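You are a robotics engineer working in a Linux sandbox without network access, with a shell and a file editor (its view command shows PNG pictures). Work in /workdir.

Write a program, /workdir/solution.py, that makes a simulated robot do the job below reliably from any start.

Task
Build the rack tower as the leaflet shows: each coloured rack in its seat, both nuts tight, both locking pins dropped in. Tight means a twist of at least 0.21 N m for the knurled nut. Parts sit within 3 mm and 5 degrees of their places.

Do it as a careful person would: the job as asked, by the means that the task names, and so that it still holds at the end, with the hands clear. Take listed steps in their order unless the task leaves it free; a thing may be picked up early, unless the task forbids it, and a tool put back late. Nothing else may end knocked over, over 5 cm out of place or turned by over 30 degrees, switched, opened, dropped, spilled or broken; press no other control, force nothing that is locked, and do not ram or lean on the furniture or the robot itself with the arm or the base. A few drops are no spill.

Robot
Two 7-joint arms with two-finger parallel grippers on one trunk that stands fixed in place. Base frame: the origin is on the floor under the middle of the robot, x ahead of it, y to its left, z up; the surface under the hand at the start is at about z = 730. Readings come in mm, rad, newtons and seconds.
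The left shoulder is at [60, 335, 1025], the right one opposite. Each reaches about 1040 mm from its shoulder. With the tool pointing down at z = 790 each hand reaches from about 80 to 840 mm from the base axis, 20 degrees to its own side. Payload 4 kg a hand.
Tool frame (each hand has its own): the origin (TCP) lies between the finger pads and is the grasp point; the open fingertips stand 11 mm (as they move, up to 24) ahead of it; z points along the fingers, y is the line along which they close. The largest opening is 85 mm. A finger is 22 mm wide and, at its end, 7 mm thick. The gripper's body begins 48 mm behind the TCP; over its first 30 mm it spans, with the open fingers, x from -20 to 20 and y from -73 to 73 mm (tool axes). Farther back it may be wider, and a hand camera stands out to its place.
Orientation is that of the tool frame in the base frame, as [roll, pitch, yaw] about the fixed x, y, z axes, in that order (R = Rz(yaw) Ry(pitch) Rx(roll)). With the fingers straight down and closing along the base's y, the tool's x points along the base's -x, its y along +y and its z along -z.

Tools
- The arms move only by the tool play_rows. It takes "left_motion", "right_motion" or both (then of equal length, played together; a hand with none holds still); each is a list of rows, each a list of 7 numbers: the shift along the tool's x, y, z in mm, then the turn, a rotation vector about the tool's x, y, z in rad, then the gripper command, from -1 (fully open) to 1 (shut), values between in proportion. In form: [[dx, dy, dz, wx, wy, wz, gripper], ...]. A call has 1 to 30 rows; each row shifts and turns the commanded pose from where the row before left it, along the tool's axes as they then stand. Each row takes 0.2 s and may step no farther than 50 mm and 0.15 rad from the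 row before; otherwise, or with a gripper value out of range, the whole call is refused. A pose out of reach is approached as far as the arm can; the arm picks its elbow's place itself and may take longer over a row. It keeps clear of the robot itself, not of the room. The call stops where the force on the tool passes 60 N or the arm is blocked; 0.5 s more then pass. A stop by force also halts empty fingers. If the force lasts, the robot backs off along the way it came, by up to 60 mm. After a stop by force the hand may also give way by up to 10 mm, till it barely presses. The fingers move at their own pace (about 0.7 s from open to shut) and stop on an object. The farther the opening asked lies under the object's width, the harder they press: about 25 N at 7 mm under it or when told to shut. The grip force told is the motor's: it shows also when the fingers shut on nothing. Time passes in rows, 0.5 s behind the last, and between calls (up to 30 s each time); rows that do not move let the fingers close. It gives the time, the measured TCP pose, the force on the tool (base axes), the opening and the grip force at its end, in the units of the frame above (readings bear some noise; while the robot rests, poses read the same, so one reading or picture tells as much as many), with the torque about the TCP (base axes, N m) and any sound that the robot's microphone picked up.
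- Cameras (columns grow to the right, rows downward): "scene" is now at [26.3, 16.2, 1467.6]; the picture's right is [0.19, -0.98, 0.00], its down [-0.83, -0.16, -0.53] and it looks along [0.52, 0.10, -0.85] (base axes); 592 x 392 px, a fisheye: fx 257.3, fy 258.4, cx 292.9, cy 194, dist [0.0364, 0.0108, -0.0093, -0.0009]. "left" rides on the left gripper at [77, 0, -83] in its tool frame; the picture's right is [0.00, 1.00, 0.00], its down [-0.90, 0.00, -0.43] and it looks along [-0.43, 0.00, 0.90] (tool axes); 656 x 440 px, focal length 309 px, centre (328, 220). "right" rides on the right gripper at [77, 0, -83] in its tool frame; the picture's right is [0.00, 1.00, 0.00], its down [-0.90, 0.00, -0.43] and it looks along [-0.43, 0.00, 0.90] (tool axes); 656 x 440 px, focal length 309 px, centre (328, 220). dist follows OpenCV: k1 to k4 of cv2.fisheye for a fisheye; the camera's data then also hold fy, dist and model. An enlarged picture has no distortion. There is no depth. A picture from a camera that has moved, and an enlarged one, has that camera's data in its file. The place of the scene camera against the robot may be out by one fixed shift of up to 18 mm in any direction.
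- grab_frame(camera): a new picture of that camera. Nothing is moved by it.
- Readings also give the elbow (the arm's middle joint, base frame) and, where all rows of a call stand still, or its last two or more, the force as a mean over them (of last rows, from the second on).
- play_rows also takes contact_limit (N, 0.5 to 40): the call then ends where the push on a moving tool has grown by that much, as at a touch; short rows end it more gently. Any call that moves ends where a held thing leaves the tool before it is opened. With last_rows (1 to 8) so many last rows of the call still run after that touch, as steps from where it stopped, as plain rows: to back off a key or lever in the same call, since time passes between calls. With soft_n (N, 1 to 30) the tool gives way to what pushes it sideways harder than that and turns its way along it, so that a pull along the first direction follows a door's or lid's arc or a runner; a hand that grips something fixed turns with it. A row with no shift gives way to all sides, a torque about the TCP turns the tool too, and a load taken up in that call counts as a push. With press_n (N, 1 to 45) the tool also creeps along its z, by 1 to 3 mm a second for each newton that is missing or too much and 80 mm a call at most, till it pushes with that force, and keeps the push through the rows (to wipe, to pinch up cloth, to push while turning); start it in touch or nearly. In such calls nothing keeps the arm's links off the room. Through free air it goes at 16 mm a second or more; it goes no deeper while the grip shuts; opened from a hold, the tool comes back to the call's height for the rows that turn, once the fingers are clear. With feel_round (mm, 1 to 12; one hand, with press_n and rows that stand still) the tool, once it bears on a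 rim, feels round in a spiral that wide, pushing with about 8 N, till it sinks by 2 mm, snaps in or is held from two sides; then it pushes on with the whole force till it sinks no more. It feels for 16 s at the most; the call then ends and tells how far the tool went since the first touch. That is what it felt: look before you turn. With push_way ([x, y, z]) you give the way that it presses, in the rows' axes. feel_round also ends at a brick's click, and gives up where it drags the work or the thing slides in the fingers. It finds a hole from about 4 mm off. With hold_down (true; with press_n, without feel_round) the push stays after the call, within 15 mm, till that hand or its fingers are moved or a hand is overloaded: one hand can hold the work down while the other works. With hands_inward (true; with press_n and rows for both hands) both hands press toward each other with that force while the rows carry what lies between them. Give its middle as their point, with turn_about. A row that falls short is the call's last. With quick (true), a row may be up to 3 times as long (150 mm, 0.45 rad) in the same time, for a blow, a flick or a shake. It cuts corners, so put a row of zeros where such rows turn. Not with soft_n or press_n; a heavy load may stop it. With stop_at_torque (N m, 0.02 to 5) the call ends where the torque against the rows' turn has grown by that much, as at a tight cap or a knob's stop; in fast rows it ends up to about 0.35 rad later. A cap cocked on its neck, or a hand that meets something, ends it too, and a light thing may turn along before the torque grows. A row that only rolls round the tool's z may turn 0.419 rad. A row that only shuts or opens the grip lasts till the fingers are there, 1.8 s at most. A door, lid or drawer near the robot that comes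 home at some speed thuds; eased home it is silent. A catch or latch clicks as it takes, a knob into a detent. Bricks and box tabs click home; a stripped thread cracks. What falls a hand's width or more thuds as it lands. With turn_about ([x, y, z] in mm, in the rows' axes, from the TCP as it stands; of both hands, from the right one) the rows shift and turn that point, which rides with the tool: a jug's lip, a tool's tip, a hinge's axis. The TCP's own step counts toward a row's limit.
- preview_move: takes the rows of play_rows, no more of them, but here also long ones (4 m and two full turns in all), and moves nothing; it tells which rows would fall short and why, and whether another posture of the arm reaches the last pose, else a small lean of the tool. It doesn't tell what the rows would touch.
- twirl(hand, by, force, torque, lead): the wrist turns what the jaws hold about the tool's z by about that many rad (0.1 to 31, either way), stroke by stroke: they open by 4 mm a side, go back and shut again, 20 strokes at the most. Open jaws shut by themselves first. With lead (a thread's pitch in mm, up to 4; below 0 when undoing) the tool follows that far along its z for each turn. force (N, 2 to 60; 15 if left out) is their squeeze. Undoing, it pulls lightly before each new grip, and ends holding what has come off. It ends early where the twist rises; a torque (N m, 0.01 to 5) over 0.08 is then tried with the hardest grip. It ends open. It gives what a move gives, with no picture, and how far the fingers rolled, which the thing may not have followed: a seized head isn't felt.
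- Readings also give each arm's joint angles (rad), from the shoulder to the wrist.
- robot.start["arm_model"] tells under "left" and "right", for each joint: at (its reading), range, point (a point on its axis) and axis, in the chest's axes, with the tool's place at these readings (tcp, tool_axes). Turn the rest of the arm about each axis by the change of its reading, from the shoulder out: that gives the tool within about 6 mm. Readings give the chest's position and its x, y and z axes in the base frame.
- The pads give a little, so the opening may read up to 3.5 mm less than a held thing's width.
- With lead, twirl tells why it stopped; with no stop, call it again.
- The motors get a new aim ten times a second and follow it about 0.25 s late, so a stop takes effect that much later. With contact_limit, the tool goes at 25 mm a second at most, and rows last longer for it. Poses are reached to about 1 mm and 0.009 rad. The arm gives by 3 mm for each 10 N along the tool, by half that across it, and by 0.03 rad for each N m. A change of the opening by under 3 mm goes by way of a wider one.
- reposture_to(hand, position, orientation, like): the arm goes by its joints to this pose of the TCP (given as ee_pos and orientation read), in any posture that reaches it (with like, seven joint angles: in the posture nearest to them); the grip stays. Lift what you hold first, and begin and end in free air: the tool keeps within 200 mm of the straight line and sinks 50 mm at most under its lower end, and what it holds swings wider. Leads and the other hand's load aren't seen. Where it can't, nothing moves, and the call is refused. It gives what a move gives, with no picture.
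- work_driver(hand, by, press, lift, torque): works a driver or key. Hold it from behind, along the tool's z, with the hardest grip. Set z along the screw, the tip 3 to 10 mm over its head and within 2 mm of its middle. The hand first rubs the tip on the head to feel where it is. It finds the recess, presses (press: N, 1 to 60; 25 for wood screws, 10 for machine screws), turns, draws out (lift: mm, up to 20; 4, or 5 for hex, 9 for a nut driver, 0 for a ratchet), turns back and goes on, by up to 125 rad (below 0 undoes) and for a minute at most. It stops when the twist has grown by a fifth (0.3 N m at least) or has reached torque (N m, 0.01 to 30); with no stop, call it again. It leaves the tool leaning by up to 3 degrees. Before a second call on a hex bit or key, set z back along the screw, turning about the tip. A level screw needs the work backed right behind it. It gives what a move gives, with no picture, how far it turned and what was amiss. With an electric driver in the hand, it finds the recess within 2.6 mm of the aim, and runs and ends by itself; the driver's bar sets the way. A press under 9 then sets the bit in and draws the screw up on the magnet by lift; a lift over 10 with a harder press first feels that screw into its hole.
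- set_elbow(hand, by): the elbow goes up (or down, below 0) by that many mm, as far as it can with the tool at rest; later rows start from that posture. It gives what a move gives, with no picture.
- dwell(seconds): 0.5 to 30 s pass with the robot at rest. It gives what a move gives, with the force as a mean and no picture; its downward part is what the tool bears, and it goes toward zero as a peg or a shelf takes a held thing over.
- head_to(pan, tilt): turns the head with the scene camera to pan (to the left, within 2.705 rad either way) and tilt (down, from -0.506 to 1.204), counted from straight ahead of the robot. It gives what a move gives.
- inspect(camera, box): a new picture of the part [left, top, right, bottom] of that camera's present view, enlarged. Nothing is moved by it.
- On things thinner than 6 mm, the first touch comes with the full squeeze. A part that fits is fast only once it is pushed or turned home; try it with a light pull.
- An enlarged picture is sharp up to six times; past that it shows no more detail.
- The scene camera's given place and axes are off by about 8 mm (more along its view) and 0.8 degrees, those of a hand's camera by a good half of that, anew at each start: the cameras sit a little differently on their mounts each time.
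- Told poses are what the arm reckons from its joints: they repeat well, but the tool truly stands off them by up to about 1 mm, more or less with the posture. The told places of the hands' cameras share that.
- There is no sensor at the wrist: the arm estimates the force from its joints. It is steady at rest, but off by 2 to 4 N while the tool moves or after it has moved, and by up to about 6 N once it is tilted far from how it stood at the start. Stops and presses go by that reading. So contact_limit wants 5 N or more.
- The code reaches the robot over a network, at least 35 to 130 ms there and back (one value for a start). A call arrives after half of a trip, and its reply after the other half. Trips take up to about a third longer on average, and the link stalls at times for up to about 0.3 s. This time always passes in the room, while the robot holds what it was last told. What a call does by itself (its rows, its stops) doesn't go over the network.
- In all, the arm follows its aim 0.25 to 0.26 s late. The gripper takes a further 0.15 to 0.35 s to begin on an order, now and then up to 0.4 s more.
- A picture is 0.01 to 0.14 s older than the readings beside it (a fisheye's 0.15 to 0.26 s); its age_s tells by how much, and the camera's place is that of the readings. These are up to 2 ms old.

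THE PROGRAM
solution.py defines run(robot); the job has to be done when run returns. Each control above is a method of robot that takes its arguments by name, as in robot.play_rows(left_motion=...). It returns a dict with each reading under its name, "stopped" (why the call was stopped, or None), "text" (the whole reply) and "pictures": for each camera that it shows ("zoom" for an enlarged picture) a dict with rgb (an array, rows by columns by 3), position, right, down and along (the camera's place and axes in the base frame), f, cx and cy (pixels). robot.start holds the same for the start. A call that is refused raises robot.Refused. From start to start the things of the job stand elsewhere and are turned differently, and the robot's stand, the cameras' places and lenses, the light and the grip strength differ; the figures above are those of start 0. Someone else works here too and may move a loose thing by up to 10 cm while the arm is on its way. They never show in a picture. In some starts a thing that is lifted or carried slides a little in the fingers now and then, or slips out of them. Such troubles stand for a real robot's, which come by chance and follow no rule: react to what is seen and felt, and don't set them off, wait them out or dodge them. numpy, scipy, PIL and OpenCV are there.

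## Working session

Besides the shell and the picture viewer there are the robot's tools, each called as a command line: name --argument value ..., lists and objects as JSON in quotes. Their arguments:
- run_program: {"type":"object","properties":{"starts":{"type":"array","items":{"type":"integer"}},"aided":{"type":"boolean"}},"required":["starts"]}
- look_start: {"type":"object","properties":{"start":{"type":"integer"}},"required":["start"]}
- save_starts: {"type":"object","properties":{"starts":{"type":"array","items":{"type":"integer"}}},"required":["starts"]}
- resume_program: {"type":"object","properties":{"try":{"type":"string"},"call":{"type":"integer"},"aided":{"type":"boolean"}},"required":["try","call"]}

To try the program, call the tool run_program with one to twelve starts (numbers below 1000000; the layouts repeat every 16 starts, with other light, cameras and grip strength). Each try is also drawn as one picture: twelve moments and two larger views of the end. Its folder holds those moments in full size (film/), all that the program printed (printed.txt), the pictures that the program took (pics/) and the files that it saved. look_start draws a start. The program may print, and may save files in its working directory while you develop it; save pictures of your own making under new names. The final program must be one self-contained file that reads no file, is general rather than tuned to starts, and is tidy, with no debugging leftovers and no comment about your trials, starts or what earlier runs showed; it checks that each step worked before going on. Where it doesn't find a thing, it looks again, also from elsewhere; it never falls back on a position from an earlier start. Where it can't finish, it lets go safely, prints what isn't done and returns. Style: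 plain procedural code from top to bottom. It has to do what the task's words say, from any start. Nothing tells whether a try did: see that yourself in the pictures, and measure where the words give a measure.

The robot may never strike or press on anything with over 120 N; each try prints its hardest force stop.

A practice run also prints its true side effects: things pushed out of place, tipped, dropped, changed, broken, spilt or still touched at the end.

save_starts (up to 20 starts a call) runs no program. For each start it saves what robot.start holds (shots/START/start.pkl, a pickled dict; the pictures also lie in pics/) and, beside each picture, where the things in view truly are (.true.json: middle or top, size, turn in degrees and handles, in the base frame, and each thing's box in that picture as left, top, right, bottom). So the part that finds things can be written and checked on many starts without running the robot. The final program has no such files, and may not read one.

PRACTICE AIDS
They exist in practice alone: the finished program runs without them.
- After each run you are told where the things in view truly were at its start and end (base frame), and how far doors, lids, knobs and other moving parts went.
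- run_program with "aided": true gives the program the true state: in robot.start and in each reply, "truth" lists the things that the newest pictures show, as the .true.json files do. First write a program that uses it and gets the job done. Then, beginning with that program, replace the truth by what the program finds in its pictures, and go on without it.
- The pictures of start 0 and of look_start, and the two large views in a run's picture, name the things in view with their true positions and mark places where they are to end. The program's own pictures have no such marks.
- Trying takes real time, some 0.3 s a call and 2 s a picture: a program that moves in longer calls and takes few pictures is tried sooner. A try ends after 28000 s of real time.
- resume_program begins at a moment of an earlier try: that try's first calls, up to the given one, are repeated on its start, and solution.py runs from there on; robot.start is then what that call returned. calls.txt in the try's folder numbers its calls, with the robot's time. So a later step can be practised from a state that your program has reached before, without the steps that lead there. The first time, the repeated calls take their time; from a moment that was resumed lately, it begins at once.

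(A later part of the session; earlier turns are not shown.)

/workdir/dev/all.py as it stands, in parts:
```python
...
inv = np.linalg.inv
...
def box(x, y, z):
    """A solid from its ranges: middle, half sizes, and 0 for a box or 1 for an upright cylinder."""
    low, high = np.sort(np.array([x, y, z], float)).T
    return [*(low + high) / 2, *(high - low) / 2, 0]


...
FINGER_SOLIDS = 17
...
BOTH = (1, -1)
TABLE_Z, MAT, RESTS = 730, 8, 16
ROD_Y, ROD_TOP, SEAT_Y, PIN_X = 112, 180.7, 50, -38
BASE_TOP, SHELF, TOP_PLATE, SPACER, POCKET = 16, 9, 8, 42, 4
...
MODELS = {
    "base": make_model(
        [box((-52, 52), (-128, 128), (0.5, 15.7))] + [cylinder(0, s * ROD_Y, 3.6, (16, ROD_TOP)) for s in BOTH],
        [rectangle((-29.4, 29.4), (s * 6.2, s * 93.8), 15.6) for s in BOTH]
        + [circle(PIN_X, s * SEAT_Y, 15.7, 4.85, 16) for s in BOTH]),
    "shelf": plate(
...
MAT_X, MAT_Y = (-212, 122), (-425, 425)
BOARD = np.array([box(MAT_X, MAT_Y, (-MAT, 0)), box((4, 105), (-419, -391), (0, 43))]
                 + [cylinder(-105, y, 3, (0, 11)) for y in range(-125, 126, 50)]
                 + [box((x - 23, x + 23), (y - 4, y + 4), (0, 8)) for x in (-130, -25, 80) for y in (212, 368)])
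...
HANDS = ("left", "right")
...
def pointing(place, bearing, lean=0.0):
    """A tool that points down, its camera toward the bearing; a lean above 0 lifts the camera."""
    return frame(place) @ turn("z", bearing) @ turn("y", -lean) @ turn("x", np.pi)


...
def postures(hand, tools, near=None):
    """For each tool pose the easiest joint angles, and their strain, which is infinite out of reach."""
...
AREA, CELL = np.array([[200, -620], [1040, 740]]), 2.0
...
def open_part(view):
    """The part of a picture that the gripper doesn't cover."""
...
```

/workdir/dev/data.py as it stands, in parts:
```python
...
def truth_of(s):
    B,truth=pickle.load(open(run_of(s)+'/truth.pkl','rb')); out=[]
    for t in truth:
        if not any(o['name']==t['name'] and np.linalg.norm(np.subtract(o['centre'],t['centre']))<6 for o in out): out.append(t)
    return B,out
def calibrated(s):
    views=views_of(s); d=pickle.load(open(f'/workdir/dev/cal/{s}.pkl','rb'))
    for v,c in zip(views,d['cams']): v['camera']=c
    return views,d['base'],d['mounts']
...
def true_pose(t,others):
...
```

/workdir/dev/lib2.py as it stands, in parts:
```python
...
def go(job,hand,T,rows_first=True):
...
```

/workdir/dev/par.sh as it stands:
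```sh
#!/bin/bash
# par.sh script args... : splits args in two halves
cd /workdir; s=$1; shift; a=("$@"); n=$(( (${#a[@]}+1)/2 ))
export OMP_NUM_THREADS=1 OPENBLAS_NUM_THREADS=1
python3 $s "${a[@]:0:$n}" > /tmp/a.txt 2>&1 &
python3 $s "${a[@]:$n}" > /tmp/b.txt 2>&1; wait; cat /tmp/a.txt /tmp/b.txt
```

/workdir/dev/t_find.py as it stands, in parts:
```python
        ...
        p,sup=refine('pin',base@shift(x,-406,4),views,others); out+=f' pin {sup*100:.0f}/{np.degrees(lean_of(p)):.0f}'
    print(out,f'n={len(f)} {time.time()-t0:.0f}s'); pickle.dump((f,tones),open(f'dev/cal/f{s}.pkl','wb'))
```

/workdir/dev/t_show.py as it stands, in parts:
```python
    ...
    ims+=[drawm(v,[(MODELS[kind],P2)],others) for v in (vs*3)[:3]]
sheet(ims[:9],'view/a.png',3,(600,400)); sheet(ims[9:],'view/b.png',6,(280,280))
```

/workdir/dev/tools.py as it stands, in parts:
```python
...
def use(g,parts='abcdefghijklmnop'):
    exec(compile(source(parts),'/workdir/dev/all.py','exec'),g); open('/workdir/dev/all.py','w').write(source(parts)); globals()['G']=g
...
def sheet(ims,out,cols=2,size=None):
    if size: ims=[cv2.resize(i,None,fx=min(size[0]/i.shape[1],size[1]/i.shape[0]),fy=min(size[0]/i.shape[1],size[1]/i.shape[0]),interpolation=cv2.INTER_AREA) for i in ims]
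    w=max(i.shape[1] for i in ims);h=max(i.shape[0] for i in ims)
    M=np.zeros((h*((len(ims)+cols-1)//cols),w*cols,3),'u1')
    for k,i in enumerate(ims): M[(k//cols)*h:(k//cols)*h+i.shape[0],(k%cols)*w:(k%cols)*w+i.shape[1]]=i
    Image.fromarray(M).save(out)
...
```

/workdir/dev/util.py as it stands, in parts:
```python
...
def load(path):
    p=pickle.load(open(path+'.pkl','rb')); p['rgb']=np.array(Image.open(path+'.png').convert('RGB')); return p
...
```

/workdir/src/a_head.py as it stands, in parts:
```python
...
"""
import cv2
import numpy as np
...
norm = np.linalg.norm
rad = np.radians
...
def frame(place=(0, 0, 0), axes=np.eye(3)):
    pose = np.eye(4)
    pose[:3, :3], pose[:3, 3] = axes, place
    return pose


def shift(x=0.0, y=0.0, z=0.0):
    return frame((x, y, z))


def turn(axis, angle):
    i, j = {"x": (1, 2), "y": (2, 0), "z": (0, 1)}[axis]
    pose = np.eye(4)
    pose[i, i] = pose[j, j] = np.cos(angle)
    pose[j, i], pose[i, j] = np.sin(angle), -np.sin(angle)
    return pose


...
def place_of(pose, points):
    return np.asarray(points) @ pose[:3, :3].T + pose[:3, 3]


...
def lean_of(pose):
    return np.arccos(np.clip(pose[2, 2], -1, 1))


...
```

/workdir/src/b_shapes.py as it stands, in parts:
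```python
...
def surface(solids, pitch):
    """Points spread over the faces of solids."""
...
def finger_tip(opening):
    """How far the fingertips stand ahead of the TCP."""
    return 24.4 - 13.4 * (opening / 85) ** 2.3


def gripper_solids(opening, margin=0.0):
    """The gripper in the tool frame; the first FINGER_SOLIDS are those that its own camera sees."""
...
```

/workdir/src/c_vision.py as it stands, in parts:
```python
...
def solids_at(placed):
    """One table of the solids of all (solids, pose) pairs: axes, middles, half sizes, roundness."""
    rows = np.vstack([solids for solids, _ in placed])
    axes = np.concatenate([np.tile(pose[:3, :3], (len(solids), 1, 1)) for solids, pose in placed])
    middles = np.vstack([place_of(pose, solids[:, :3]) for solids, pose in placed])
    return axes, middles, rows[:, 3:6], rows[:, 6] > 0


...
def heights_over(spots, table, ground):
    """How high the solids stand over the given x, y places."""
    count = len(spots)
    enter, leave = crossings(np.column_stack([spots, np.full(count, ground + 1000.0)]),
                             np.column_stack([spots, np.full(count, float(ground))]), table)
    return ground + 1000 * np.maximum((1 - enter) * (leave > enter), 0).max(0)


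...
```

View /workdir/view/a.png

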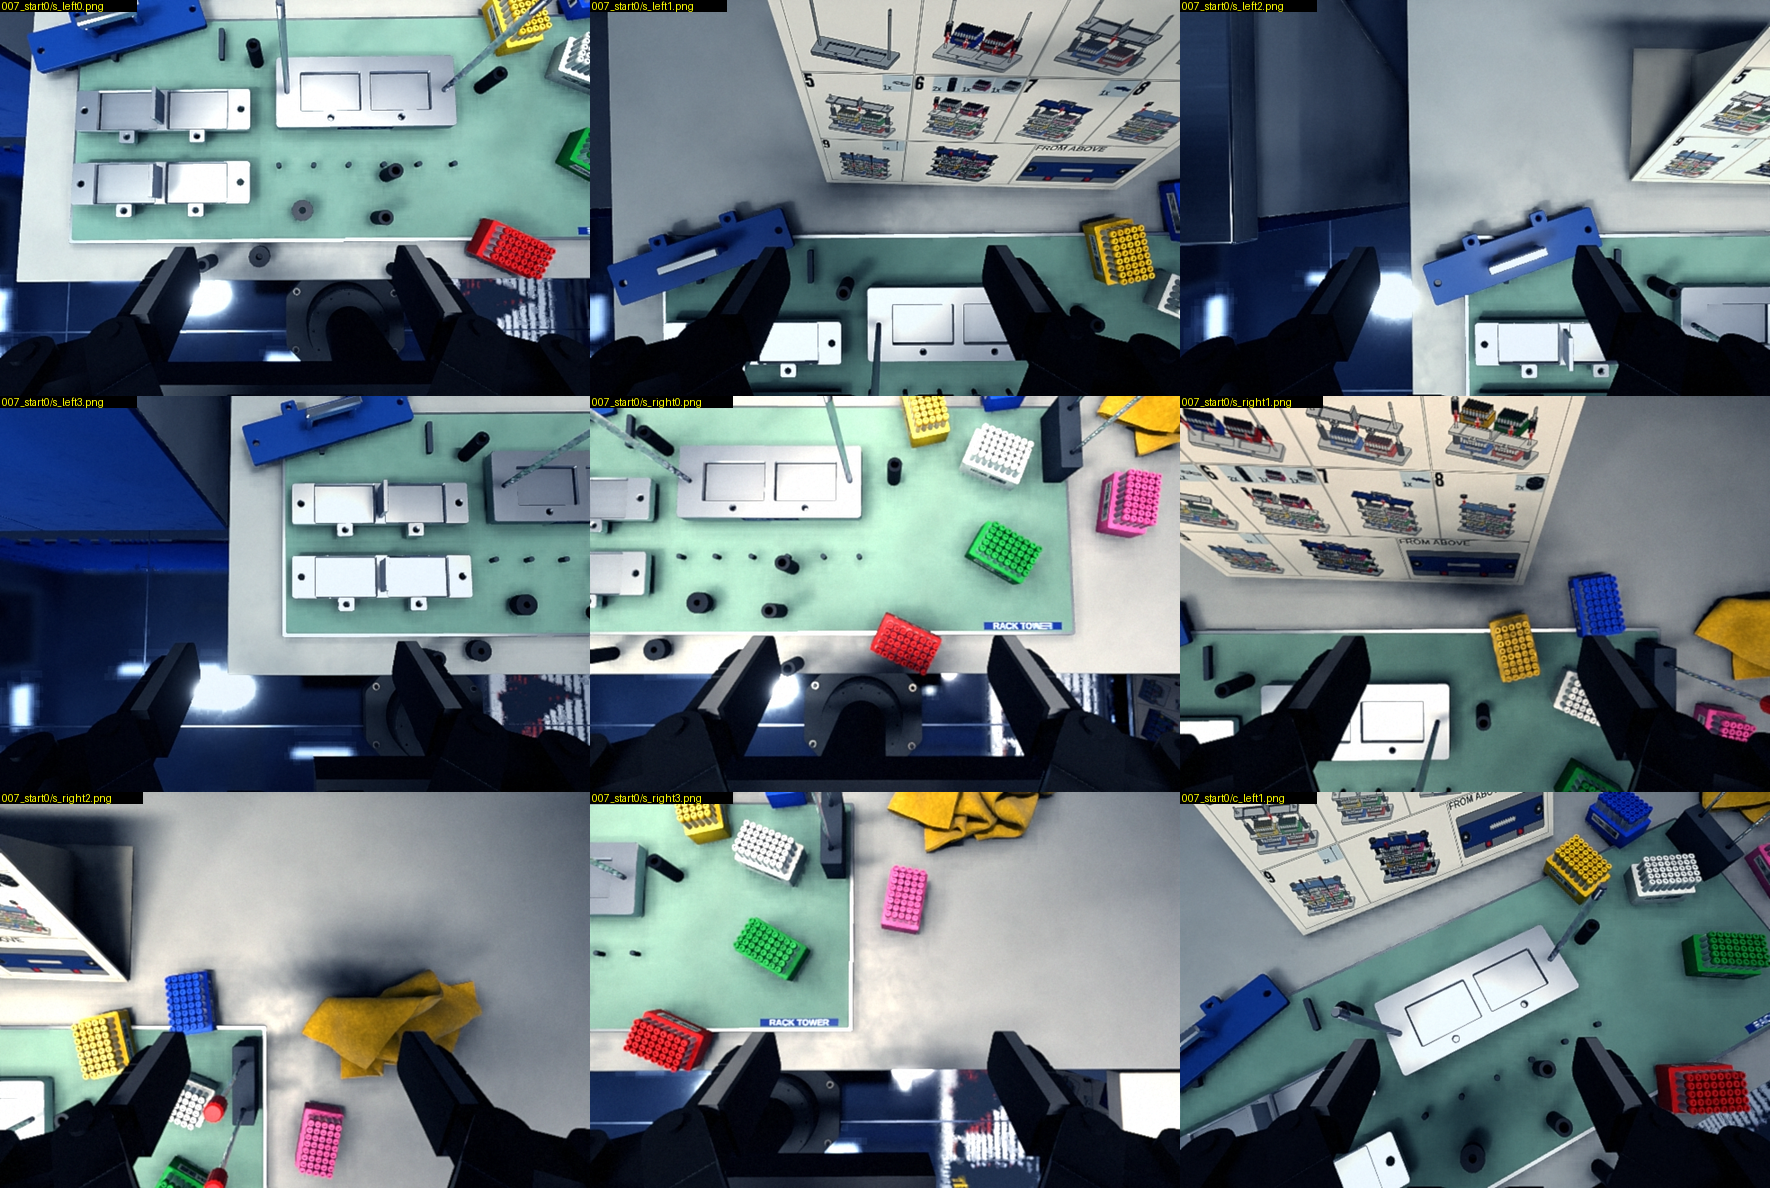

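```bash
cd /workdir; cat > dev/t_leaf.py <<'E'
from data import *
use(globals(),'abcde')
def warp(v,plane,size):
    lens=np.array([[v['f'],0,v['centre'][0]],[0,v['f'],v['centre'][1]],[0,0,1]]); W=lens@inv(v['camera'])[:3]@plane
    im=cv2.warpPerspective(v['rgb'],W,size,flags=cv2.INTER_LINEAR|cv2.WARP_INVERSE_MAP); w=cv2.warpPerspective(open_part(v),W,size,flags=cv2.INTER_LINEAR|cv2.WARP_INVERSE_MAP)
    x,y=np.meshgrid(np.arange(size[0]),np.arange(size[1])); d=W[2,0]*x+W[2,1]*y+W[2,2]
    return im,w*(d>50)/np.maximum(d,1)
L=[];O=[]
for s in range(16):
    views,base,m=calibrated(s); f,_=pickle.load(open(f'dev/cal/f{s}.pkl','rb')); P=[p for k,p,_ in f if k=='leaflet'][0]
    pl=P@np.array([[0,0,0],[-1,0,210],[0,-1,303],[0,0,1.]])
    r=[warp(v,pl,(420,215)) for v in views]; best=max(r,key=lambda e:e[1].sum()); L.append(best[0])
    pl=np.array([[0,-3,1050],[-3,0,800],[0,0,738],[0,0,1.]])
    r=[warp(v,pl,(500,280)) for v in views]; k=np.argmax([e[1] for e in r],0); o=np.take_along_axis(np.array([e[0] for e in r]),k[None,...,None],0)[0].copy(); cv2.putText(o,str(s),(4,20),0,.7,(255,0,0),2); O.append(o)
sheet([np.clip(i,0,255).astype('u1') for i in L],'view/a.png',4); sheet([np.clip(i,0,255).astype('u1') for i in O],'view/b.png',4)
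E
python3 dev/t_leaf.py
```

```text
(no output)
```

View /workdir/view/a.png

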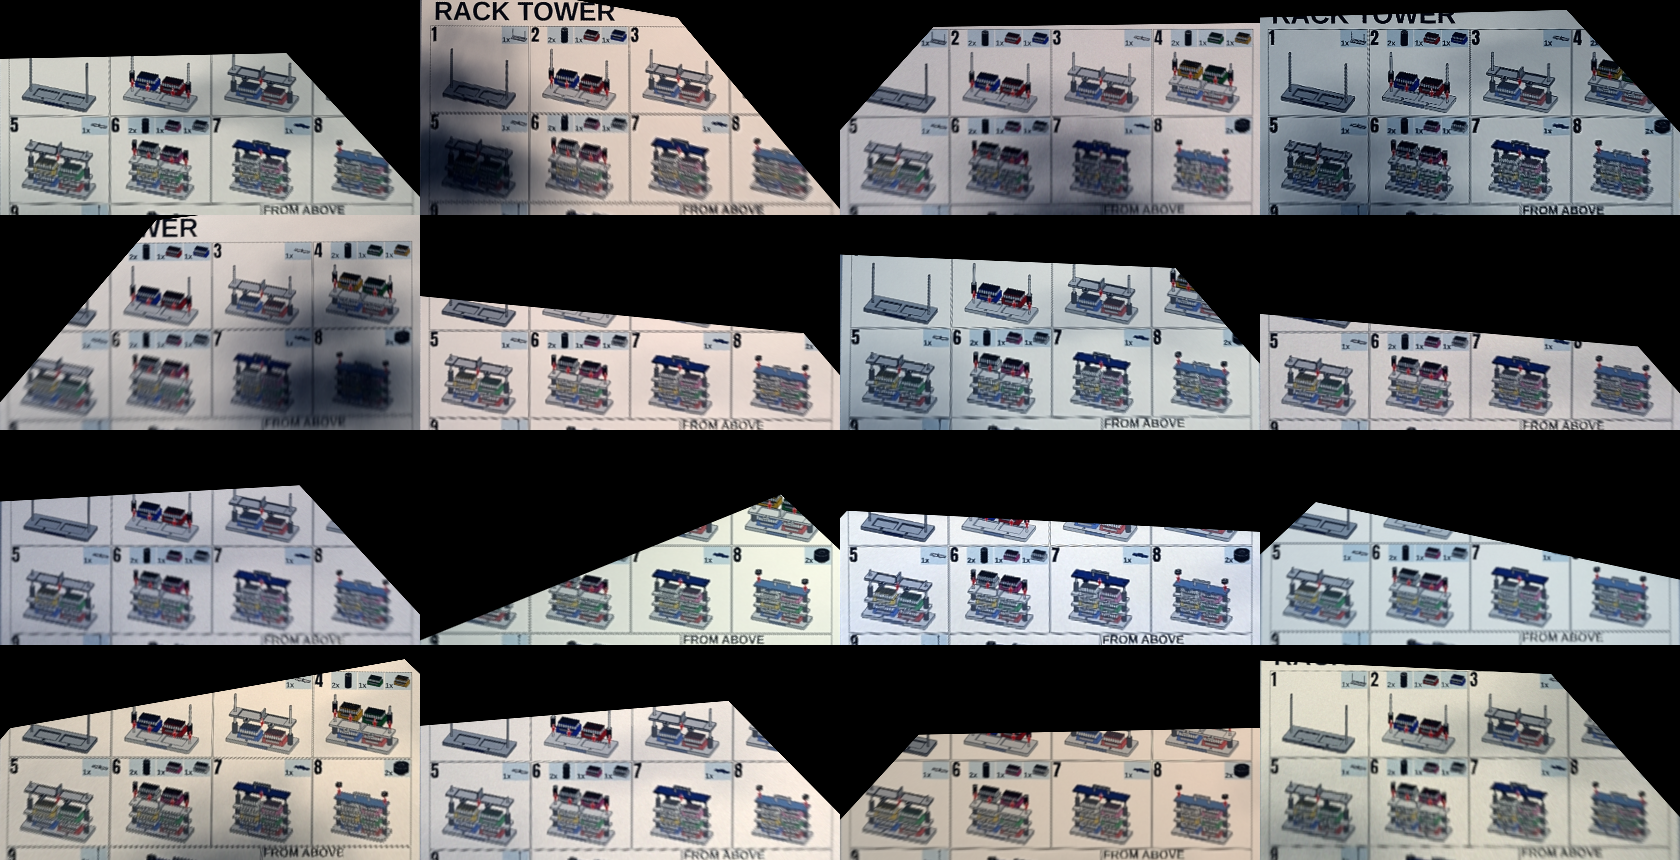

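View /workdir/view/b.png

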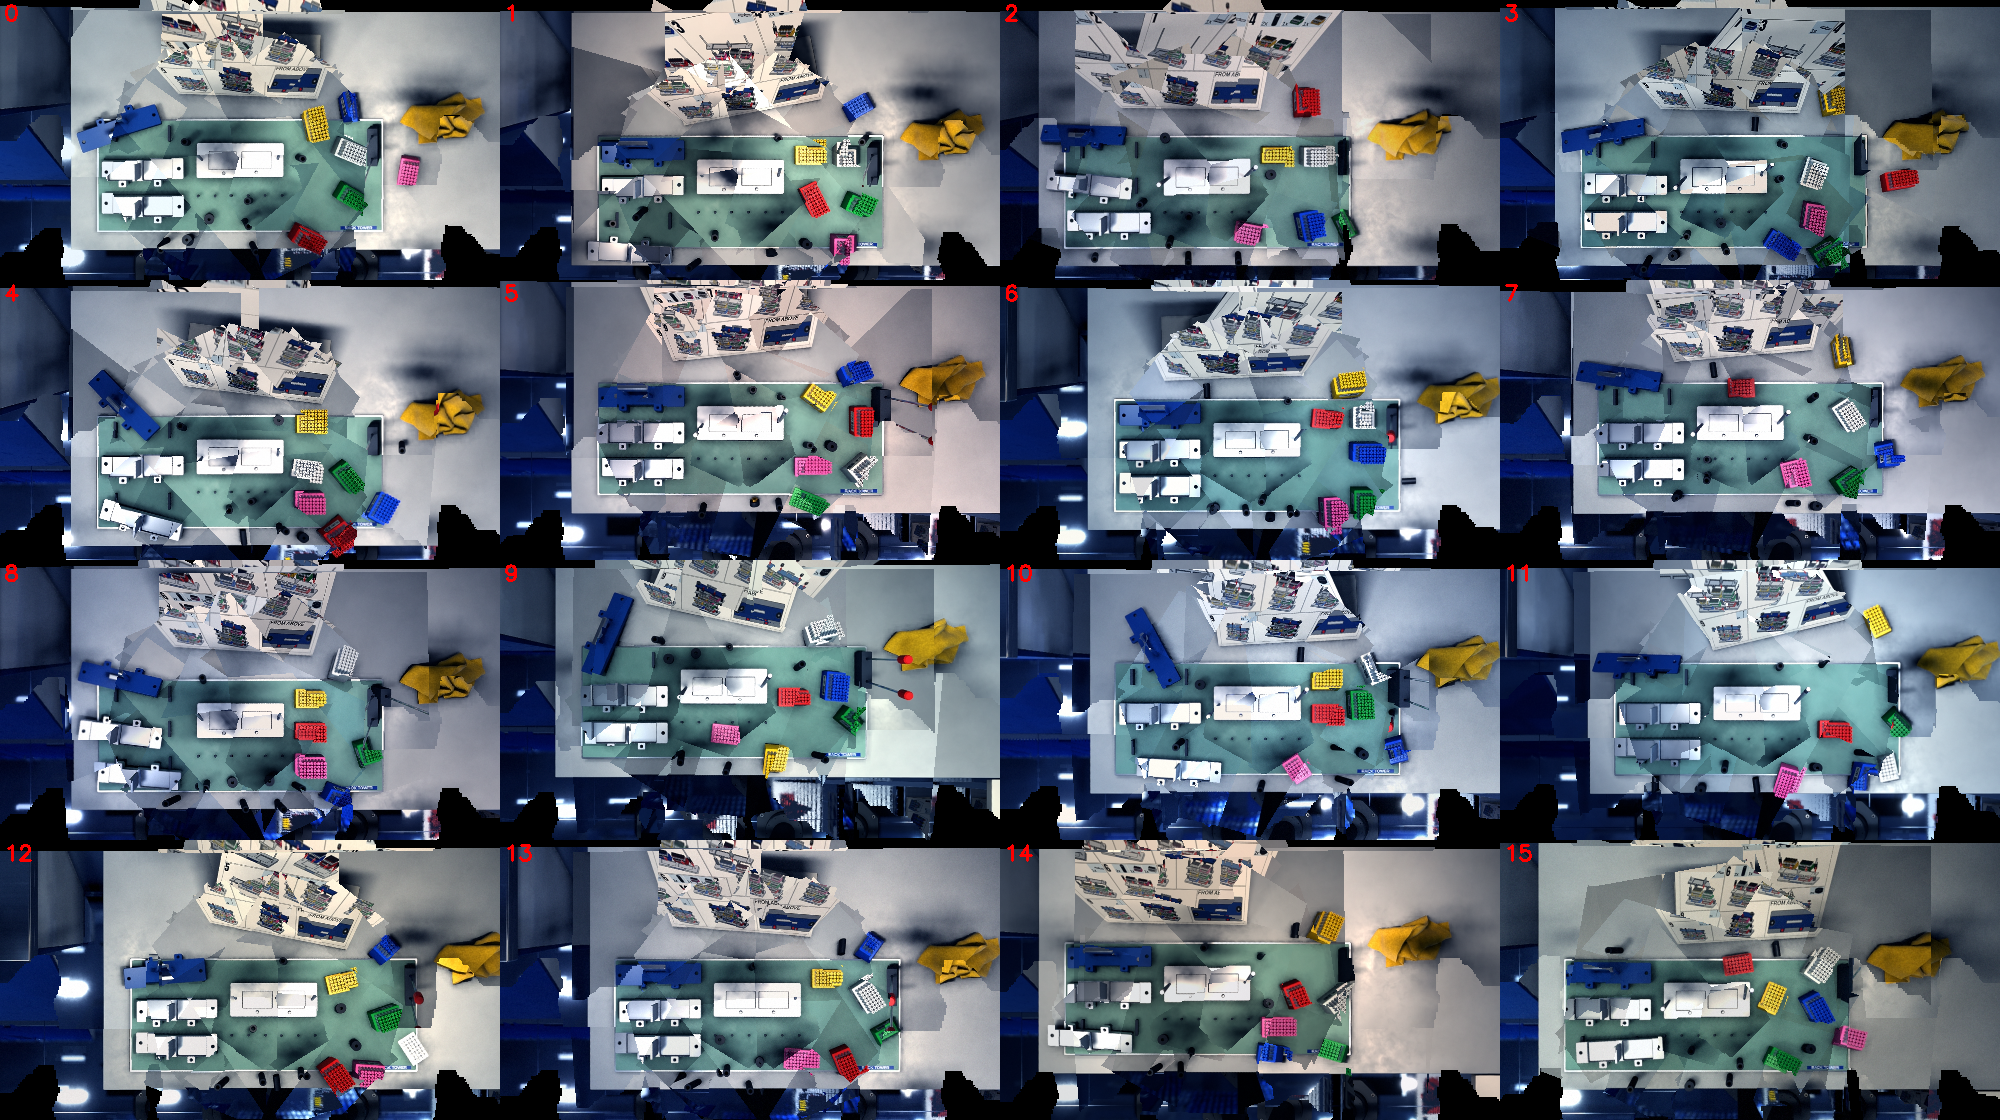

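```bash
cd /workdir; ls runs/007_start0/pics | head -8; ls runs/007_start0/pics | wc -l
cat > src/f_plan.py <<'E'
# ------------------------------------------------------------------ room to move

FIELD = np.array([[-200, -1000], [1300, 1000]])
MARGINS = (2, 6, 12, 26)
HOVER = 70


def cells(points):
    index = np.rint((points[..., :2] - FIELD[0]) / CELL).astype(int)
    return np.clip(index, 0, ((FIELD[1] - FIELD[0]) / CELL).astype(int) - 1)


def relief(others):
    """Height maps of the table and the given solids, one widened by each of the MARGINS."""
    heights = np.full(cells(FIELD[1]) + 1, TABLE_Z, np.float32)
    for solids, pose in others:
        for row in solids:
            corners = cells(place_of(pose, surface([np.r_[row[:6], 0]], 1000)))
            window = tuple(slice(low, high + 1) for low, high in zip(corners.min(0), corners.max(0)))
            spots = np.mgrid[window].reshape(2, -1).T * CELL + FIELD[0]
            patch = heights_over(spots, solids_at([(row[None], pose)]), TABLE_Z)
            heights[window] = np.maximum(heights[window], patch.reshape(heights[window].shape))
    return [cv2.dilate(heights, cv2.getStructuringElement(cv2.MORPH_ELLIPSE, (margin + 1, margin + 1)))
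            for margin in MARGINS]


def clearance(poses, points, heights):
    """For each pose, how far the points that ride with it stay above a height map."""
    poses = np.asarray(poses, np.float32)
    world = points.astype(np.float32) @ poses[:, :3, :3].swapaxes(1, 2) + poses[:, None, :3, 3]
    index = cells(world)
    return (world[..., 2] - heights[index[..., 0], index[..., 1]]).min(1)


@cache
def gripper_skin(*openings):
    """Points on the fingers at these openings, and points on the rest of the gripper."""
    fingers = [gripper_solids(opening)[1:FINGER_SOLIDS] for opening in openings]
    solids = gripper_solids(openings[0])
    return (np.vstack([surface(each[[0, 1, 8, 9]], 6) for each in fingers] + [surface(fingers[0], 12)]),
            surface(np.vstack([solids[:1], solids[FINGER_SOLIDS:]]), 12))


def way_up(tool):
    """The way up between the finger pads."""
    up = np.array([0, 0, 1]) - tool[2, 1] * tool[:3, 1]
    return up / norm(up)


def tool_costs(hand, tools, openings, rises, maps):
    """What it costs a hand to come down by the rises onto each tool pose; infinite where it can't."""
    tools = np.array(tools)
    lean = np.arccos(np.clip(-tools[:, 2, 2], -1, 1))
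    cost = np.where((lean < rad(75)) & (np.abs(tools[:, 2, 1]) < 0.65), 0.5 * lean ** 2 + tools[:, 2, 1] ** 2, np.inf)
    above = tools.copy()
    above[:, :3, 3] += [rise * way_up(tool) if np.isfinite(c) else (0, 0, 0)
                        for tool, rise, c in zip(tools, np.broadcast_to(rises, len(tools)), cost)]
    for poses in (tools, above):
        keep = np.isfinite(cost)
        if keep.any():
            cost[keep] += postures(hand, poses[keep])[1] / 2
    fingers, body = gripper_skin(*openings)
    for poses, points, heights, gap, price in (
            (tools, fingers, maps[0], 1, np.inf), (tools, body, maps[1], 5, np.inf),
            ((tools + above) / 2, fingers, maps[0], 1, np.inf), (above, body, maps[1], 5, np.inf),
            (tools, fingers, maps[1], 1, 0.5), (tools, body, maps[2], 10, 0.5)):
        keep = np.flatnonzero(np.isfinite(cost))
        if len(keep):
            cost[keep[clearance(poses[keep], points, heights) < gap]] += price
    return cost


# ------------------------------------------------------------------ grips and plans

def grips(cost, width, gap, bearings, leans, low, inset=10.0, offsets=(0,)):
    """Grips in a part's frame: the fingertips end at the height low, inset past the line that they hold."""
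    tip, found = finger_tip(width), []
    for bearing, lean, offset in product(rad(bearings), rad(leans), offsets):
        across = np.sign(lean) * (11 - inset)
        height = low + inset * np.cos(lean) + (11 + abs(across)) * abs(np.sin(lean))
        pose = pointing((0, offset, height), bearing, lean) @ shift(-across, 0, inset - tip)
        found.append({"cost": cost + abs(offset) / 50, "pose": pose, "width": width, "opening": width + 2 * gap})
    return found


GRIPS = {
    "rack": (grips(0, 53, 11, [90], [0, 12, -12, 25, -25], 7, offsets=(0, 10, -10))
             + grips(1, 53, 5, [90], [0, 15, -15, 35, -35], 8, offsets=(0, 11, -11, 24, -24))
             + grips(1.5, 53, 7, [90], [0, 15, -15], 13, offsets=(0, 11, -11))),
    "shelf": grips(0, 5, 11, [0, 180], [0, 15, -15, 30, -30], 12),
    "top plate": grips(0, 10, 11, [90, -90], [0, 15, -15, 30, -30], 17),
    "spacer": (grips(0, 20, 11, [0], [0, 15, 25, 55, 68, -42], 14)
               + grips(0.4, 20, 10, [0], [55, 68, -42, -55], 10, inset=5.4)
               + grips(1.2, 20, 5, [0], [0, 25, 55, 68, -42], 16, inset=7)
               + grips(1.5, 20, 5, [0], [55, 68, -42, -55], 10, inset=5.4)),
    "nut": (grips(0, 29.4, 10, [0], [0], 3) + grips(1, 29.4, 5, [0], [0], 7)
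            + grips(1, 29.4, 8, [0], [20, -20, 35, -35, 50, -50], 2, inset=8)),
    "pin": grips(0, 15, 10, [0], [0, 12, 24], 162) + grips(1, 15, 8, [0], [55, 68], 161.5, inset=4.4)}

SPINS = [turn("z", angle) for angle in rad(np.arange(0, 360, 15))]
SYMMETRIES = {"rack": SPINS[::12], "shelf": SPINS[:1], "top plate": SPINS[:1], "nut": SPINS, "pin": SPINS,
              "spacer": SPINS + [shift(z=SPACER) @ turn("x", np.pi) @ spin for spin in SPINS]}


def best_pick(hand, kind, pose, grip, maps):
    """The cost of taking a thing with a grip, and the turn of its pose that does it best."""
    poses = pose @ np.array(SYMMETRIES[kind])
    costs = tool_costs(hand, poses @ grip["pose"], (grip["opening"], grip["width"]), HOVER, maps)
    return costs.min(), poses[costs.argmin()]


def best_put(hand, kind, goal, grip, maps):
    """The cost of putting a held thing at a goal, and its pose when it is let go."""
    shorts = np.repeat(goal["shorts"], len(SYMMETRIES[kind]))
    poses = np.array([shift(z=short) @ goal["pose"] @ same for short in goal["shorts"] for same in SYMMETRIES[kind]])
    tools = poses @ grip["pose"]
    costs = tool_costs(hand, tools, (grip["width"] + RELEASE, grip["width"]), goal["rise"] - shorts, maps)
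    costs += shorts / 20 + np.where(-tools[:, 2, 2] < np.cos(goal["lean"]), np.inf, 0)
    return costs.min(), poses[costs.argmin()]


RELEASE = 10


def resting_goal(pose):
    return {"pose": pose, "rise": 40, "shorts": [0], "lean": np.pi}


def takings(kind, pose, maps):
    """Every hand and grip that can take a thing, the cheapest first."""
    found = []
    for hand, grip in product(HANDS, GRIPS[kind]):
        cost, turned = best_pick(hand, kind, pose, grip, maps)
        if np.isfinite(cost):
            found.append({"cost": cost + grip["cost"], "hand": hand, "grip": grip, "pose": turned})
    return sorted(found, key=lambda taking: taking["cost"])


def best_move(kind, options, goal, maps, bound=np.inf):
    """The best of the ways to take a thing that also bring it to the goal, or None."""
    best = None
    for option in options:
        if option["cost"] < bound:
            cost = option["cost"] + best_put(option["hand"], kind, goal, option["grip"], maps)[0]
            if cost < bound:
                bound, best = cost, dict(option, cost=cost, goal=goal)
    return best


def free_spots(kind, base, maps):
    """Poses on the mat, with room around them, where a thing can be put down for a while."""
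    poses = [base @ shift(x, y) @ turn("z", rad(yaw))
             for x in range(MAT_X[0] + 40, MAT_X[1] - 30, 25) for y in range(MAT_Y[0] + 45, MAT_Y[1] - 40, 25)
             for yaw in ((0, 45, 90, 135) if kind == "rack" else (0,))]
    sole = MODELS[kind]["skin"] * (1, 1, 0)
    on_mat = -clearance(poses, sole, 2 * (TABLE_Z + MAT) - maps[0]) < 1
    return [pose for pose, good in zip(poses, on_mat & (clearance(poses, sole, maps[3]) > -1)) if good]


def plan_move(kind, pose, goal, base, maps):
    """How to bring a thing to its goal: straight there, or else first to a free spot. None if neither works."""
    options = takings(kind, pose, maps)
    best = best_move(kind, options, goal, maps)
    if not options or best and best["cost"] < 6:
        return best
    middle = place_of(base, (-130, 0, 0)) * (1, 0.4, 1)
    for spot in sorted(free_spots(kind, base, maps), key=lambda spot: norm(spot[:3, 3] - middle))[:60:3]:
        bound = best["cost"] - 2 if best else np.inf
        first = best_move(kind, options, resting_goal(spot), maps, bound)
        second = first and best_move(kind, takings(kind, spot, maps), goal, maps, bound - first["cost"])
        if second:
            return dict(first, cost=first["cost"] + second["cost"] + 2)
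    return best


# ------------------------------------------------------------------ the leaflet's steps

LEVELS = (("blue", "red"), ("yellow", "green"), ("white", "pink"))


def leaflet_steps():
    """The parts in their order: kind, name, and the place in the base's frame."""
    steps, z = [], BASE_TOP
    for colours, cover, thickness in zip(LEVELS, ("shelf", "shelf", "top plate"), (SHELF, SHELF, TOP_PLATE)):
        steps += [("spacer", "spacer", (0, side * ROD_Y, z)) for side in BOTH]
        steps += [("rack", colour + " rack", (0, side * SEAT_Y, z - POCKET)) for colour, side in zip(colours, BOTH)]
        steps.append((cover, cover, (0, 0, z + SPACER)))
        z += SPACER + thickness
    steps += [("nut", "nut", (0, side * ROD_Y, z)) for side in BOTH]
    return steps + [("pin", "pin", (PIN_X, side * SEAT_Y, z - 160)) for side in BOTH]


def seat_goal(kind, place, base):
    """A seat in the tower: how high a part must rise to be clear of it, how far short it may be let go."""
    rise = {"rack": 25, "pin": 172}.get(kind, ROD_TOP + 12 - place[2])
    return {"pose": base @ shift(*place), "rise": rise, "lean": 0.1 if kind == "nut" else np.pi,
            "shorts": [0, 12, 24, 36] if kind == "spacer" else [0]}


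E
sed -i 's/^import cv2$/from functools import cache\nfrom itertools import product\nfrom types import SimpleNamespace\n\nimport cv2/' src/a_head.py
cat > dev/t_plan.py <<'E'
from data import *
use(globals(),'abcdef')
CLOTH=np.array([box((40,200),(-730,-470),(-8,50))])
for s in map(int,sys.argv[1:]):
    d=pickle.load(open(f'/workdir/dev/cal/{s}.pkl','rb')); base=d['base']; f,_=pickle.load(open(f'dev/cal/f{s}.pkl','rb')); B,truth=truth_of(s)
    things=[dict(kind=k,name=k,pose=p,built=False) for k,p,_ in f if k!='spacer']+[dict(kind='pin',name='pin',pose=base@shift(x,-406,4),built=False) for x in (24,84)]
    for t in truth:
        if 'spacer' in t['name']: things.append(dict(kind='spacer',name='spacer',pose=true_pose(t,[(BOARD,base)])[1],built=False))
    for t in things:
        if t['kind']=='rack': t['name']=min([x for x in truth if 'rack' in x['name']],key=lambda x:norm(x['centre']-t['pose'][:3,3]))['name'].replace('half ','')
    out=f'{s}:'; t0=time.time()
    for kind,name,place in leaflet_steps():
        goal=seat_goal(kind,place,base)
        for rep in range(3):
            plans=[]
            for t in things:
                if t['name']==name and not t['built']:
                    maps=relief([(BOARD,base),(MODELS['base']['solids'],base),(CLOTH,base)]+[(MODELS[o['kind']]['solids'],o['pose']) for o in things if o is not t])
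                    p=plan_move(kind,t['pose'],goal,base,maps)
                    if p: plans.append((p['cost'],id(t),t,p,maps))
                    if p and p['cost']<2.2: break
            if not plans:
                t=[t for t in things if t['name']==name and not t['built']][0]; out+=f" FAIL[{name} {t['pose'][:3,3].round()} {np.degrees(lean_of(t['pose'])):.0f}]"; t['pose']=goal['pose']; t['built']=True; break
            c,_,t,p,maps=min(plans); put=best_put(p['hand'],kind,p['goal'],p['grip'],maps)[1]
            out+=f" {name[:2]}{p['hand'][0].upper()}{c:.1f}"+(f"/{np.degrees(lean_of(p['grip']['pose']@turn('x',np.pi))):.0f}" if kind=='spacer' else '')
            t['pose']=p['goal']['pose']
            if p['goal'] is goal:
                t['built']=True; sh=min(put[2,3],place_of(put,(0,0,42))[2])-goal['pose'][2,3]; out+=f'+{sh:.0f}' if sh>1 else ''; break
            out+='>'
    print(out,f'{time.time()-t0:.0f}s',flush=True)
E
time dev/par.sh dev/t_plan.py 0 9
```

```text
000_left.json
000_left.png
000_right.json
000_right.png
000_scene.json
000_scene.png
008_left.json
008_left.png
38
0: spR0.7/42 spL0.6/42 blR0.4 reL0.1 shL0.0 spL0.6/42 spL0.6/42 yeR0.2 grR0.1 shL0.0 spL0.0/0 spL0.1/15 whR0.1 piR0.0 toL0.0 nuL0.0 nuR0.0 piR0.2 piR0.0 3s
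9: spR0.7/42 spL0.7/42 blL0.4 reL1.5 shL0.0 spL0.7/42 spL0.7/42 yeL0.0 FAIL[green rack [ 572. -244.  737.] 1] shL0.0 spL0.0/0 spL0.2/15 FAIL[white rack [ 823. -154.  733.] 8] piL0.1 FAIL[top plate [828. 472. 740.] 5] nuL0.0 FAIL[nut [769. 213. 736.] 0] piR2.0 piR0.2 3s
real	0m4.070s
user	0m7.448s
sys	0m0.267s
```

```bash
cd /workdir; time dev/par.sh dev/t_plan.py 1 2 3 4 5 6 7 8 10 11 12 13 14 15
```

```text
1: spL0.6/42 spL0.6/42 blR0.1 reL0.1 shL0.5 spL0.6/42 spR0.7/42 yeR0.1 grR0.1 shL0.0 spR0.1/15 spR2.4/42 whR0.0 piL0.0 toL0.0 nuL0.0 nuR3.2> nuR0.0 piR0.0 piR0.0 4s
2: spL0.6/42 spL0.6/42 blR0.1 reR0.5 shL0.1 spL0.6/42 spL0.6/42 yeR0.5 grL0.2 shL0.0 spL0.1/0 spR0.0/0 whL0.1 piL0.0 toL0.5 nuL1.0 nuR3.1> nuR0.0 piR0.2 piR0.0 4s
3: spR0.7/42 spR0.7/42 blR0.0 FAIL[red rack [ 509. -387.  729.] 1] shL0.0 spR0.8/42 spR1.4/68 yeR0.2 grL0.1 shL0.1 spL0.2/15 spR0.0/0 whL0.0 piR0.0 toL1.4 nuL0.0 nuR1.0 piR0.2 piR0.0 4s
4: spL0.6/42 spL0.7/42 blL0.1 reL0.1 shL0.7 spR2.2/55 spR0.6/42 yeR0.1 grR0.0 shL0.0 spL0.0/0 FAIL[spacer [ 556. -405.  730.] 0] whL0.1 piL0.0 toL0.0 nuL1.0 nuR0.0 piR0.0 piR0.0 3s
5: spR1.3/42 spL0.9/42 FAIL[blue rack [ 766. -257.  735.] 7] reR2.0 shL0.0 spR1.4/25 spL0.6/42 yeR0.1 grL0.1 shL0.0 spL1.3/25 spR0.0/0 whL0.1 piR0.0 toL0.0 nuL0.7 nuR4.1> nuR0.0 piR0.2 piR0.0 3s
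6: spL0.6/42 spR0.7/42 blR0.1 reR0.1 shL0.0 spL0.7/42 spL0.6/42 yeR0.9 grR0.0 shL0.0 spL3.0/68 spR3.1/68 whR0.0 piL0.0 toL0.0 nuL0.1 FAIL[nut [346.  -9. 729.] 9] piR0.0 piR0.0 4s
7: spL0.7/42 spL0.8/42 blR0.2 reL0.1 shL0.0 spL0.7/42 spL2.2/68 yeR0.2 grL0.2 shL0.0 spL0.0/0 spR0.0/0 whR0.3 piL0.0 FAIL[top plate [760. 442. 735.] 7] nuL1.0 nuR0.0 piR0.2 piR0.0 3s
8: spR0.7/42 spR0.6/42 blL0.1 reR0.1 shL0.1 spR0.8/42 spL0.6/42 yeR0.1 grR0.1 shL0.1 spR0.2/25 spR0.0/0 whR0.0 piL0.0 toL0.4 nuL0.0 nuR0.0 piR0.2 piR0.0 4s
10: spL0.6/42 spR0.6/42 blR0.1 reR0.1 shL0.0 spL0.6/42 spR0.7/42 yeR0.1 grR0.0 shL0.0 spL1.0/42 FAIL[spacer [768. -79. 740.] 90] whR0.2 piL0.0 toL1.4 nuL0.5 nuR0.0 piR0.2 piR0.0 4s
11: spR0.8/42 spL0.7/42 blR0.1 reL0.1 shL0.0 spR0.8/42 spR0.6/42 yeR0.2 grR0.1 shL0.0 spR2.4/55 spL2.8/55 whR0.1 piL0.0 FAIL[top plate [739. 385. 739.] 18] nuL1.0 nuR0.0 piR0.2 piR0.0 5s
12: spL0.7/42 spL0.7/42 blR0.1 reL0.0 shL0.0 spL0.6/42 spR1.2/42 yeR0.1 grR0.1 shL0.0 spR0.1/15 spR0.1/15 whR0.0 piL0.1 toL0.0 nuR0.2 nuR1.0 piR0.0 piR0.0 3s
13: spL1.0/42 spR0.8/42 blR0.0 reR0.0 shL0.0 spR0.7/42 spR1.2/42 yeR0.1 grR0.1 shL0.0 spL0.0/0 spL0.1/15 whR0.0 piR0.0 toL0.0 nuL0.0 nuR0.0 piR0.0 piR0.0 3s
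14: spR0.7/42 spL0.6/42 blL0.6 reL0.1 shL0.0 spL0.6/42 spL0.7/42 yeR0.6 grL0.1 shL0.0 spR1.3/55 spL0.0/0 whL0.4 piL0.0 toL0.0 nuL0.0 nuL0.0 piL0.6 piR0.2 3s
15: spL0.7/42 spL0.7/42 blL0.1 reL0.1 shL0.0 spR0.7/42 spL0.6/42 yeR0.3 grL0.1 shL0.0 spL0.1/0 spL3.0/68 whL0.2 piL0.1 toL0.0 nuL1.0 nuR0.0 piL0.2 piR0.2 4s
real	0m26.330s
user	0m50.142s
sys	0m0.799s
```

```bash
cd /workdir; python3 - <<'E'
import re
s=open('dev/t_plan.py').read()
s=s.replace("""t=[t for t in things if t['name']==name and not t['built']][0]; out+=""","""t=[t for t in things if t['name']==name and not t['built']][0]; pickle.dump((s,things,things.index(t) if 0 else [o is t for o in things].index(True),base,goal),open(f'/tmp/fail_{s}_{name}.pkl','wb')); out+=""")
open('dev/t_plan.py','w').write(s)
E
dev/par.sh dev/t_plan.py 3 4 5 6 7 9 10 11 >/dev/null; cat > dev/t_fail.py <<'E'
from data import *
use(globals(),'abcdef')
CLOTH=np.array([box((40,200),(-730,-470),(-8,50))]); ims=[]
for f in sorted(glob.glob('/tmp/fail_*.pkl')):
    s,things,i,base,goal=pickle.load(open(f,'rb')); t=things[i]; kind=t['kind']
    oth=[(BOARD,base),(MODELS['base']['solids'],base),(CLOTH,base)]+[(MODELS[o['kind']]['solids'],o['pose']) for o in things if o is not t]
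    maps=relief(oth); opts=takings(kind,t['pose'],maps); p=plan_move(kind,t['pose'],goal,base,maps)
    print(f[10:-4],t['pose'][:3,3].round(),'z',t['pose'][:3,2].round(2),'y',t['pose'][:3,1].round(2),'opts',len(opts),'plan',p and round(p['cost'],1))
    h=relief(oth+[(MODELS[kind]['solids'],t['pose'])])[0]; c=cells(t['pose'][:3,3]); w=h[c[0]-70:c[0]+70,c[1]-70:c[1]+70][::-1,::-1]
    im=cv2.applyColorMap((np.sqrt(np.clip(w-730,0,200)/200)*255).astype('u1'),cv2.COLORMAP_TURBO)[...,::-1]; im=cv2.resize(im,None,fx=2.3,fy=2.3,interpolation=0); cv2.putText(im,f[10:-4],(4,16),0,.5,(255,255,255),1); ims.append(im)
sheet(ims,'view/a.png',6)
E
python3 dev/t_fail.py
```

```text
10_spacer [768. -79. 740.] z [-0.07 -1.    0.  ] y [ 1.   -0.07  0.  ] opts 0 plan None
11_top plate [739. 385. 739.] z [ 0.31 -0.01  0.95] y [0.03 1.   0.  ] opts 0 plan None
3_red rack [ 509. -387.  729.] z [-0.    0.01  1.  ] y [-0.17  0.98 -0.01] opts 0 plan None
4_spacer [ 556. -405.  730.] z [0. 0. 1.] y [ 0.5  -0.87  0.  ] opts 0 plan None
5_blue rack [ 766. -257.  735.] z [ 0.12 -0.01  0.99] y [-0.33  0.94  0.05] opts 0 plan None
6_nut [346.  -9. 729.] z [-0.14 -0.06  0.99] y [-0.09  0.99  0.05] opts 0 plan None
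7_top plate [760. 442. 735.] z [0.12 0.   0.99] y [ 0.14  0.99 -0.02] opts 2 plan None
9_green rack [ 572. -244.  737.] z [0.01 0.01 1.  ] y [-0.64 -0.77  0.02] opts 49 plan None
9_nut [769. 213. 736.] z [0.01 0.   1.  ] y [-0.  1. -0.] opts 0 plan None
9_top plate [828. 472. 740.] z [ 0.08 -0.03  1.  ] y [ 0.94 -0.32 -0.09] opts 2 plan None
9_white rack [ 823. -154.  733.] z [0.14 0.04 0.99] y [-0.23  0.97 -0.01] opts 0 plan None
```

View /workdir/view/a.png

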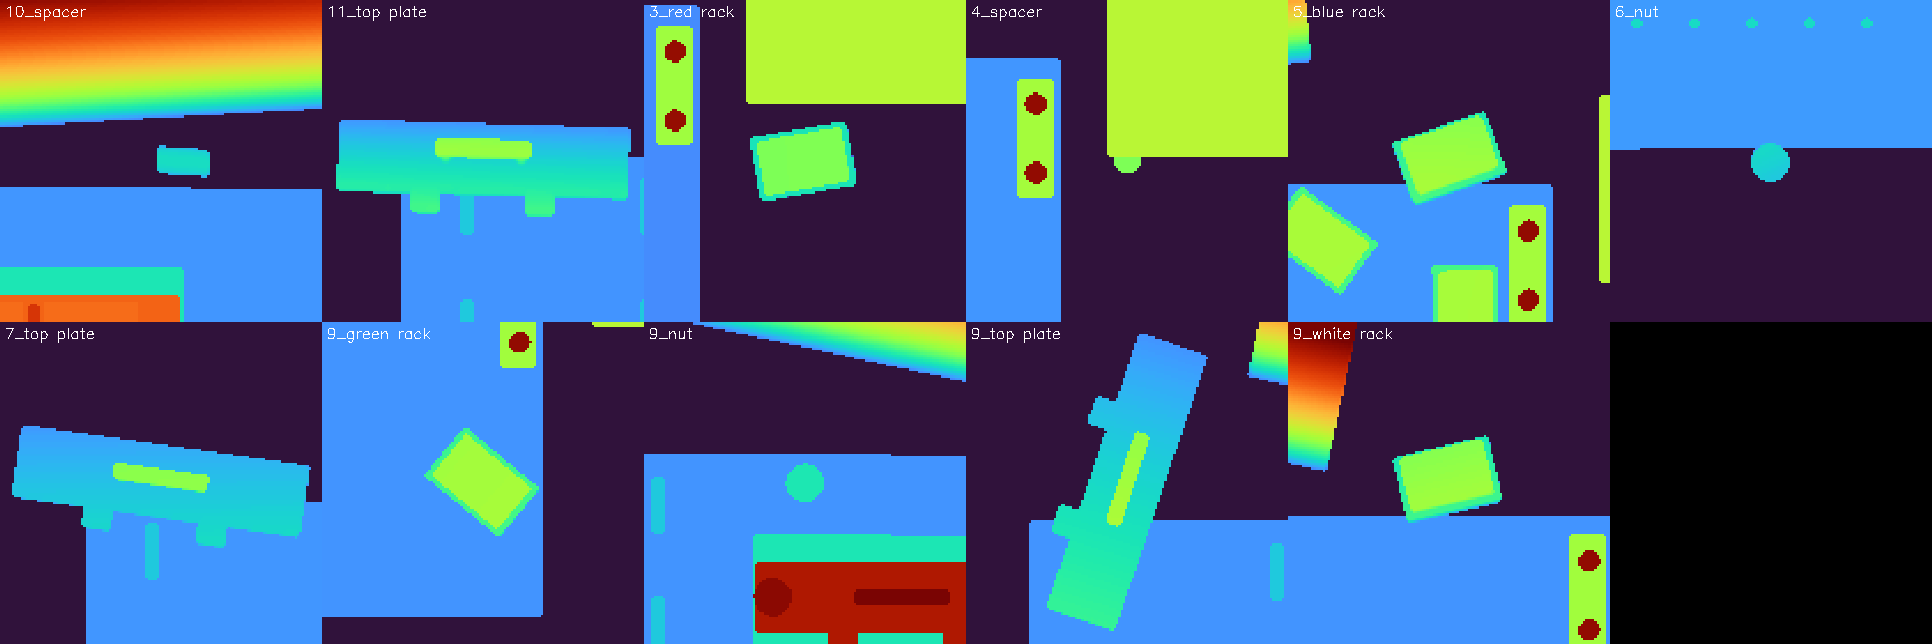

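```bash
cd /workdir; cat > dev/t_f2.py <<'E'
from data import *
use(globals(),'abcdef')
for f in sys.argv[1:]:
    s,things,i,base,goal=pickle.load(open('/tmp/fail_'+f+'.pkl','rb')); t=things[i]; kind=t['kind']
    oth=[(BOARD,base),(MODELS['base']['solids'],base)]+[(MODELS[o['kind']]['solids'],o['pose']) for o in things if o is not t]
    maps=relief(oth); print(f,len(free_spots(kind,base,maps)))
    for g in GRIPS[kind][:2]:
        tools=t['pose']@np.array(SYMMETRIES[kind])@g['pose']; fi,bo=gripper_skin(g['opening'],g['width'])
        print(' f',clearance(tools,fi,maps[0]).round()[::2],'\n b',clearance(tools,bo,maps[1]).round()[::2],'\n',[postures(h,tools)[1].round(1)[::2] for h in HANDS])
    print(' puts',[round(min(best_put(h,kind,goal,g,maps)[0] for g in GRIPS[kind]),1) for h in HANDS])
E
python3 dev/t_f2.py 6_nut 9_nut "9_green rack"
```

```text
6_nut 150
 f [-5. -5. -5. -4. -4. -3. -5. -5. -5. -4. -4. -3.] 
 b [66. 67. 66. 67. 67. 67. 66. 67. 66. 67. 67. 67.] 
 [array([0. , 0. , 0. , 0.1, 0.2, 0. , 0. , 0. , 0. , 0. , 0. , 0. ]), array([0. , 0. , 0. , 0. , 0. , 0. , 0. , 0. , 0.2, 0.1, 0. , 0. ])]
 f [-2. -1. -1. -0.  0.  1. -2. -1. -1. -0.  0.  1.] 
 b [73. 71. 71. 71. 70. 71. 73. 71. 71. 71. 70. 71.] 
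 [array([0. , 0. , 0. , 0.1, 0.2, 0. , 0. , 0. , 0. , 0. , 0. , 0. ]), array([0. , 0. , 0. , 0. , 0. , 0. , 0. , 0. , 0.2, 0.1, 0. , 0. ])]
 puts [np.float64(0.0), np.float64(0.0)]
9_nut 0
 f [  1.   1.   1. -91.   1.   1.   1.   1.   1. -91.   1.   1.] 
 b [ 73.  73.  72.  72.   0. -76. -76. -89. -58.  72.  72.  72.] 
 [array([0.8, 0.8, 0.8, 0.8, 0.8, 1.2, 2. , 0.8, 0.8, 0.8, 0.8, 0.8]), array([inf, inf, inf, inf, inf, inf, inf, inf, inf, inf, inf, inf])]
 f [  5.   5.   5. -89.   5.   5.   5.   5.   5. -89.   5.   5.] 
 b [ 77.  77.  76.  76.   4. -72. -72. -85. -54.  76.  76.  76.] 
 [array([0.8, 0.8, 0.8, 0.8, 0.8, 1.2, 2. , 0.8, 0.8, 0.8, 0.8, 0.8]), array([inf, inf, inf, inf, inf, inf, inf, inf, inf, inf, inf, inf])]
 puts [np.float64(1.1), np.float64(inf)]
9_green rack 0
 f [7.] 
 b [75.] 
 [array([inf]), array([0.])]
 f [7.] 
 b [75.] 
 [array([inf]), array([0.])]
 puts [np.float64(0.0), np.float64(inf)]
```

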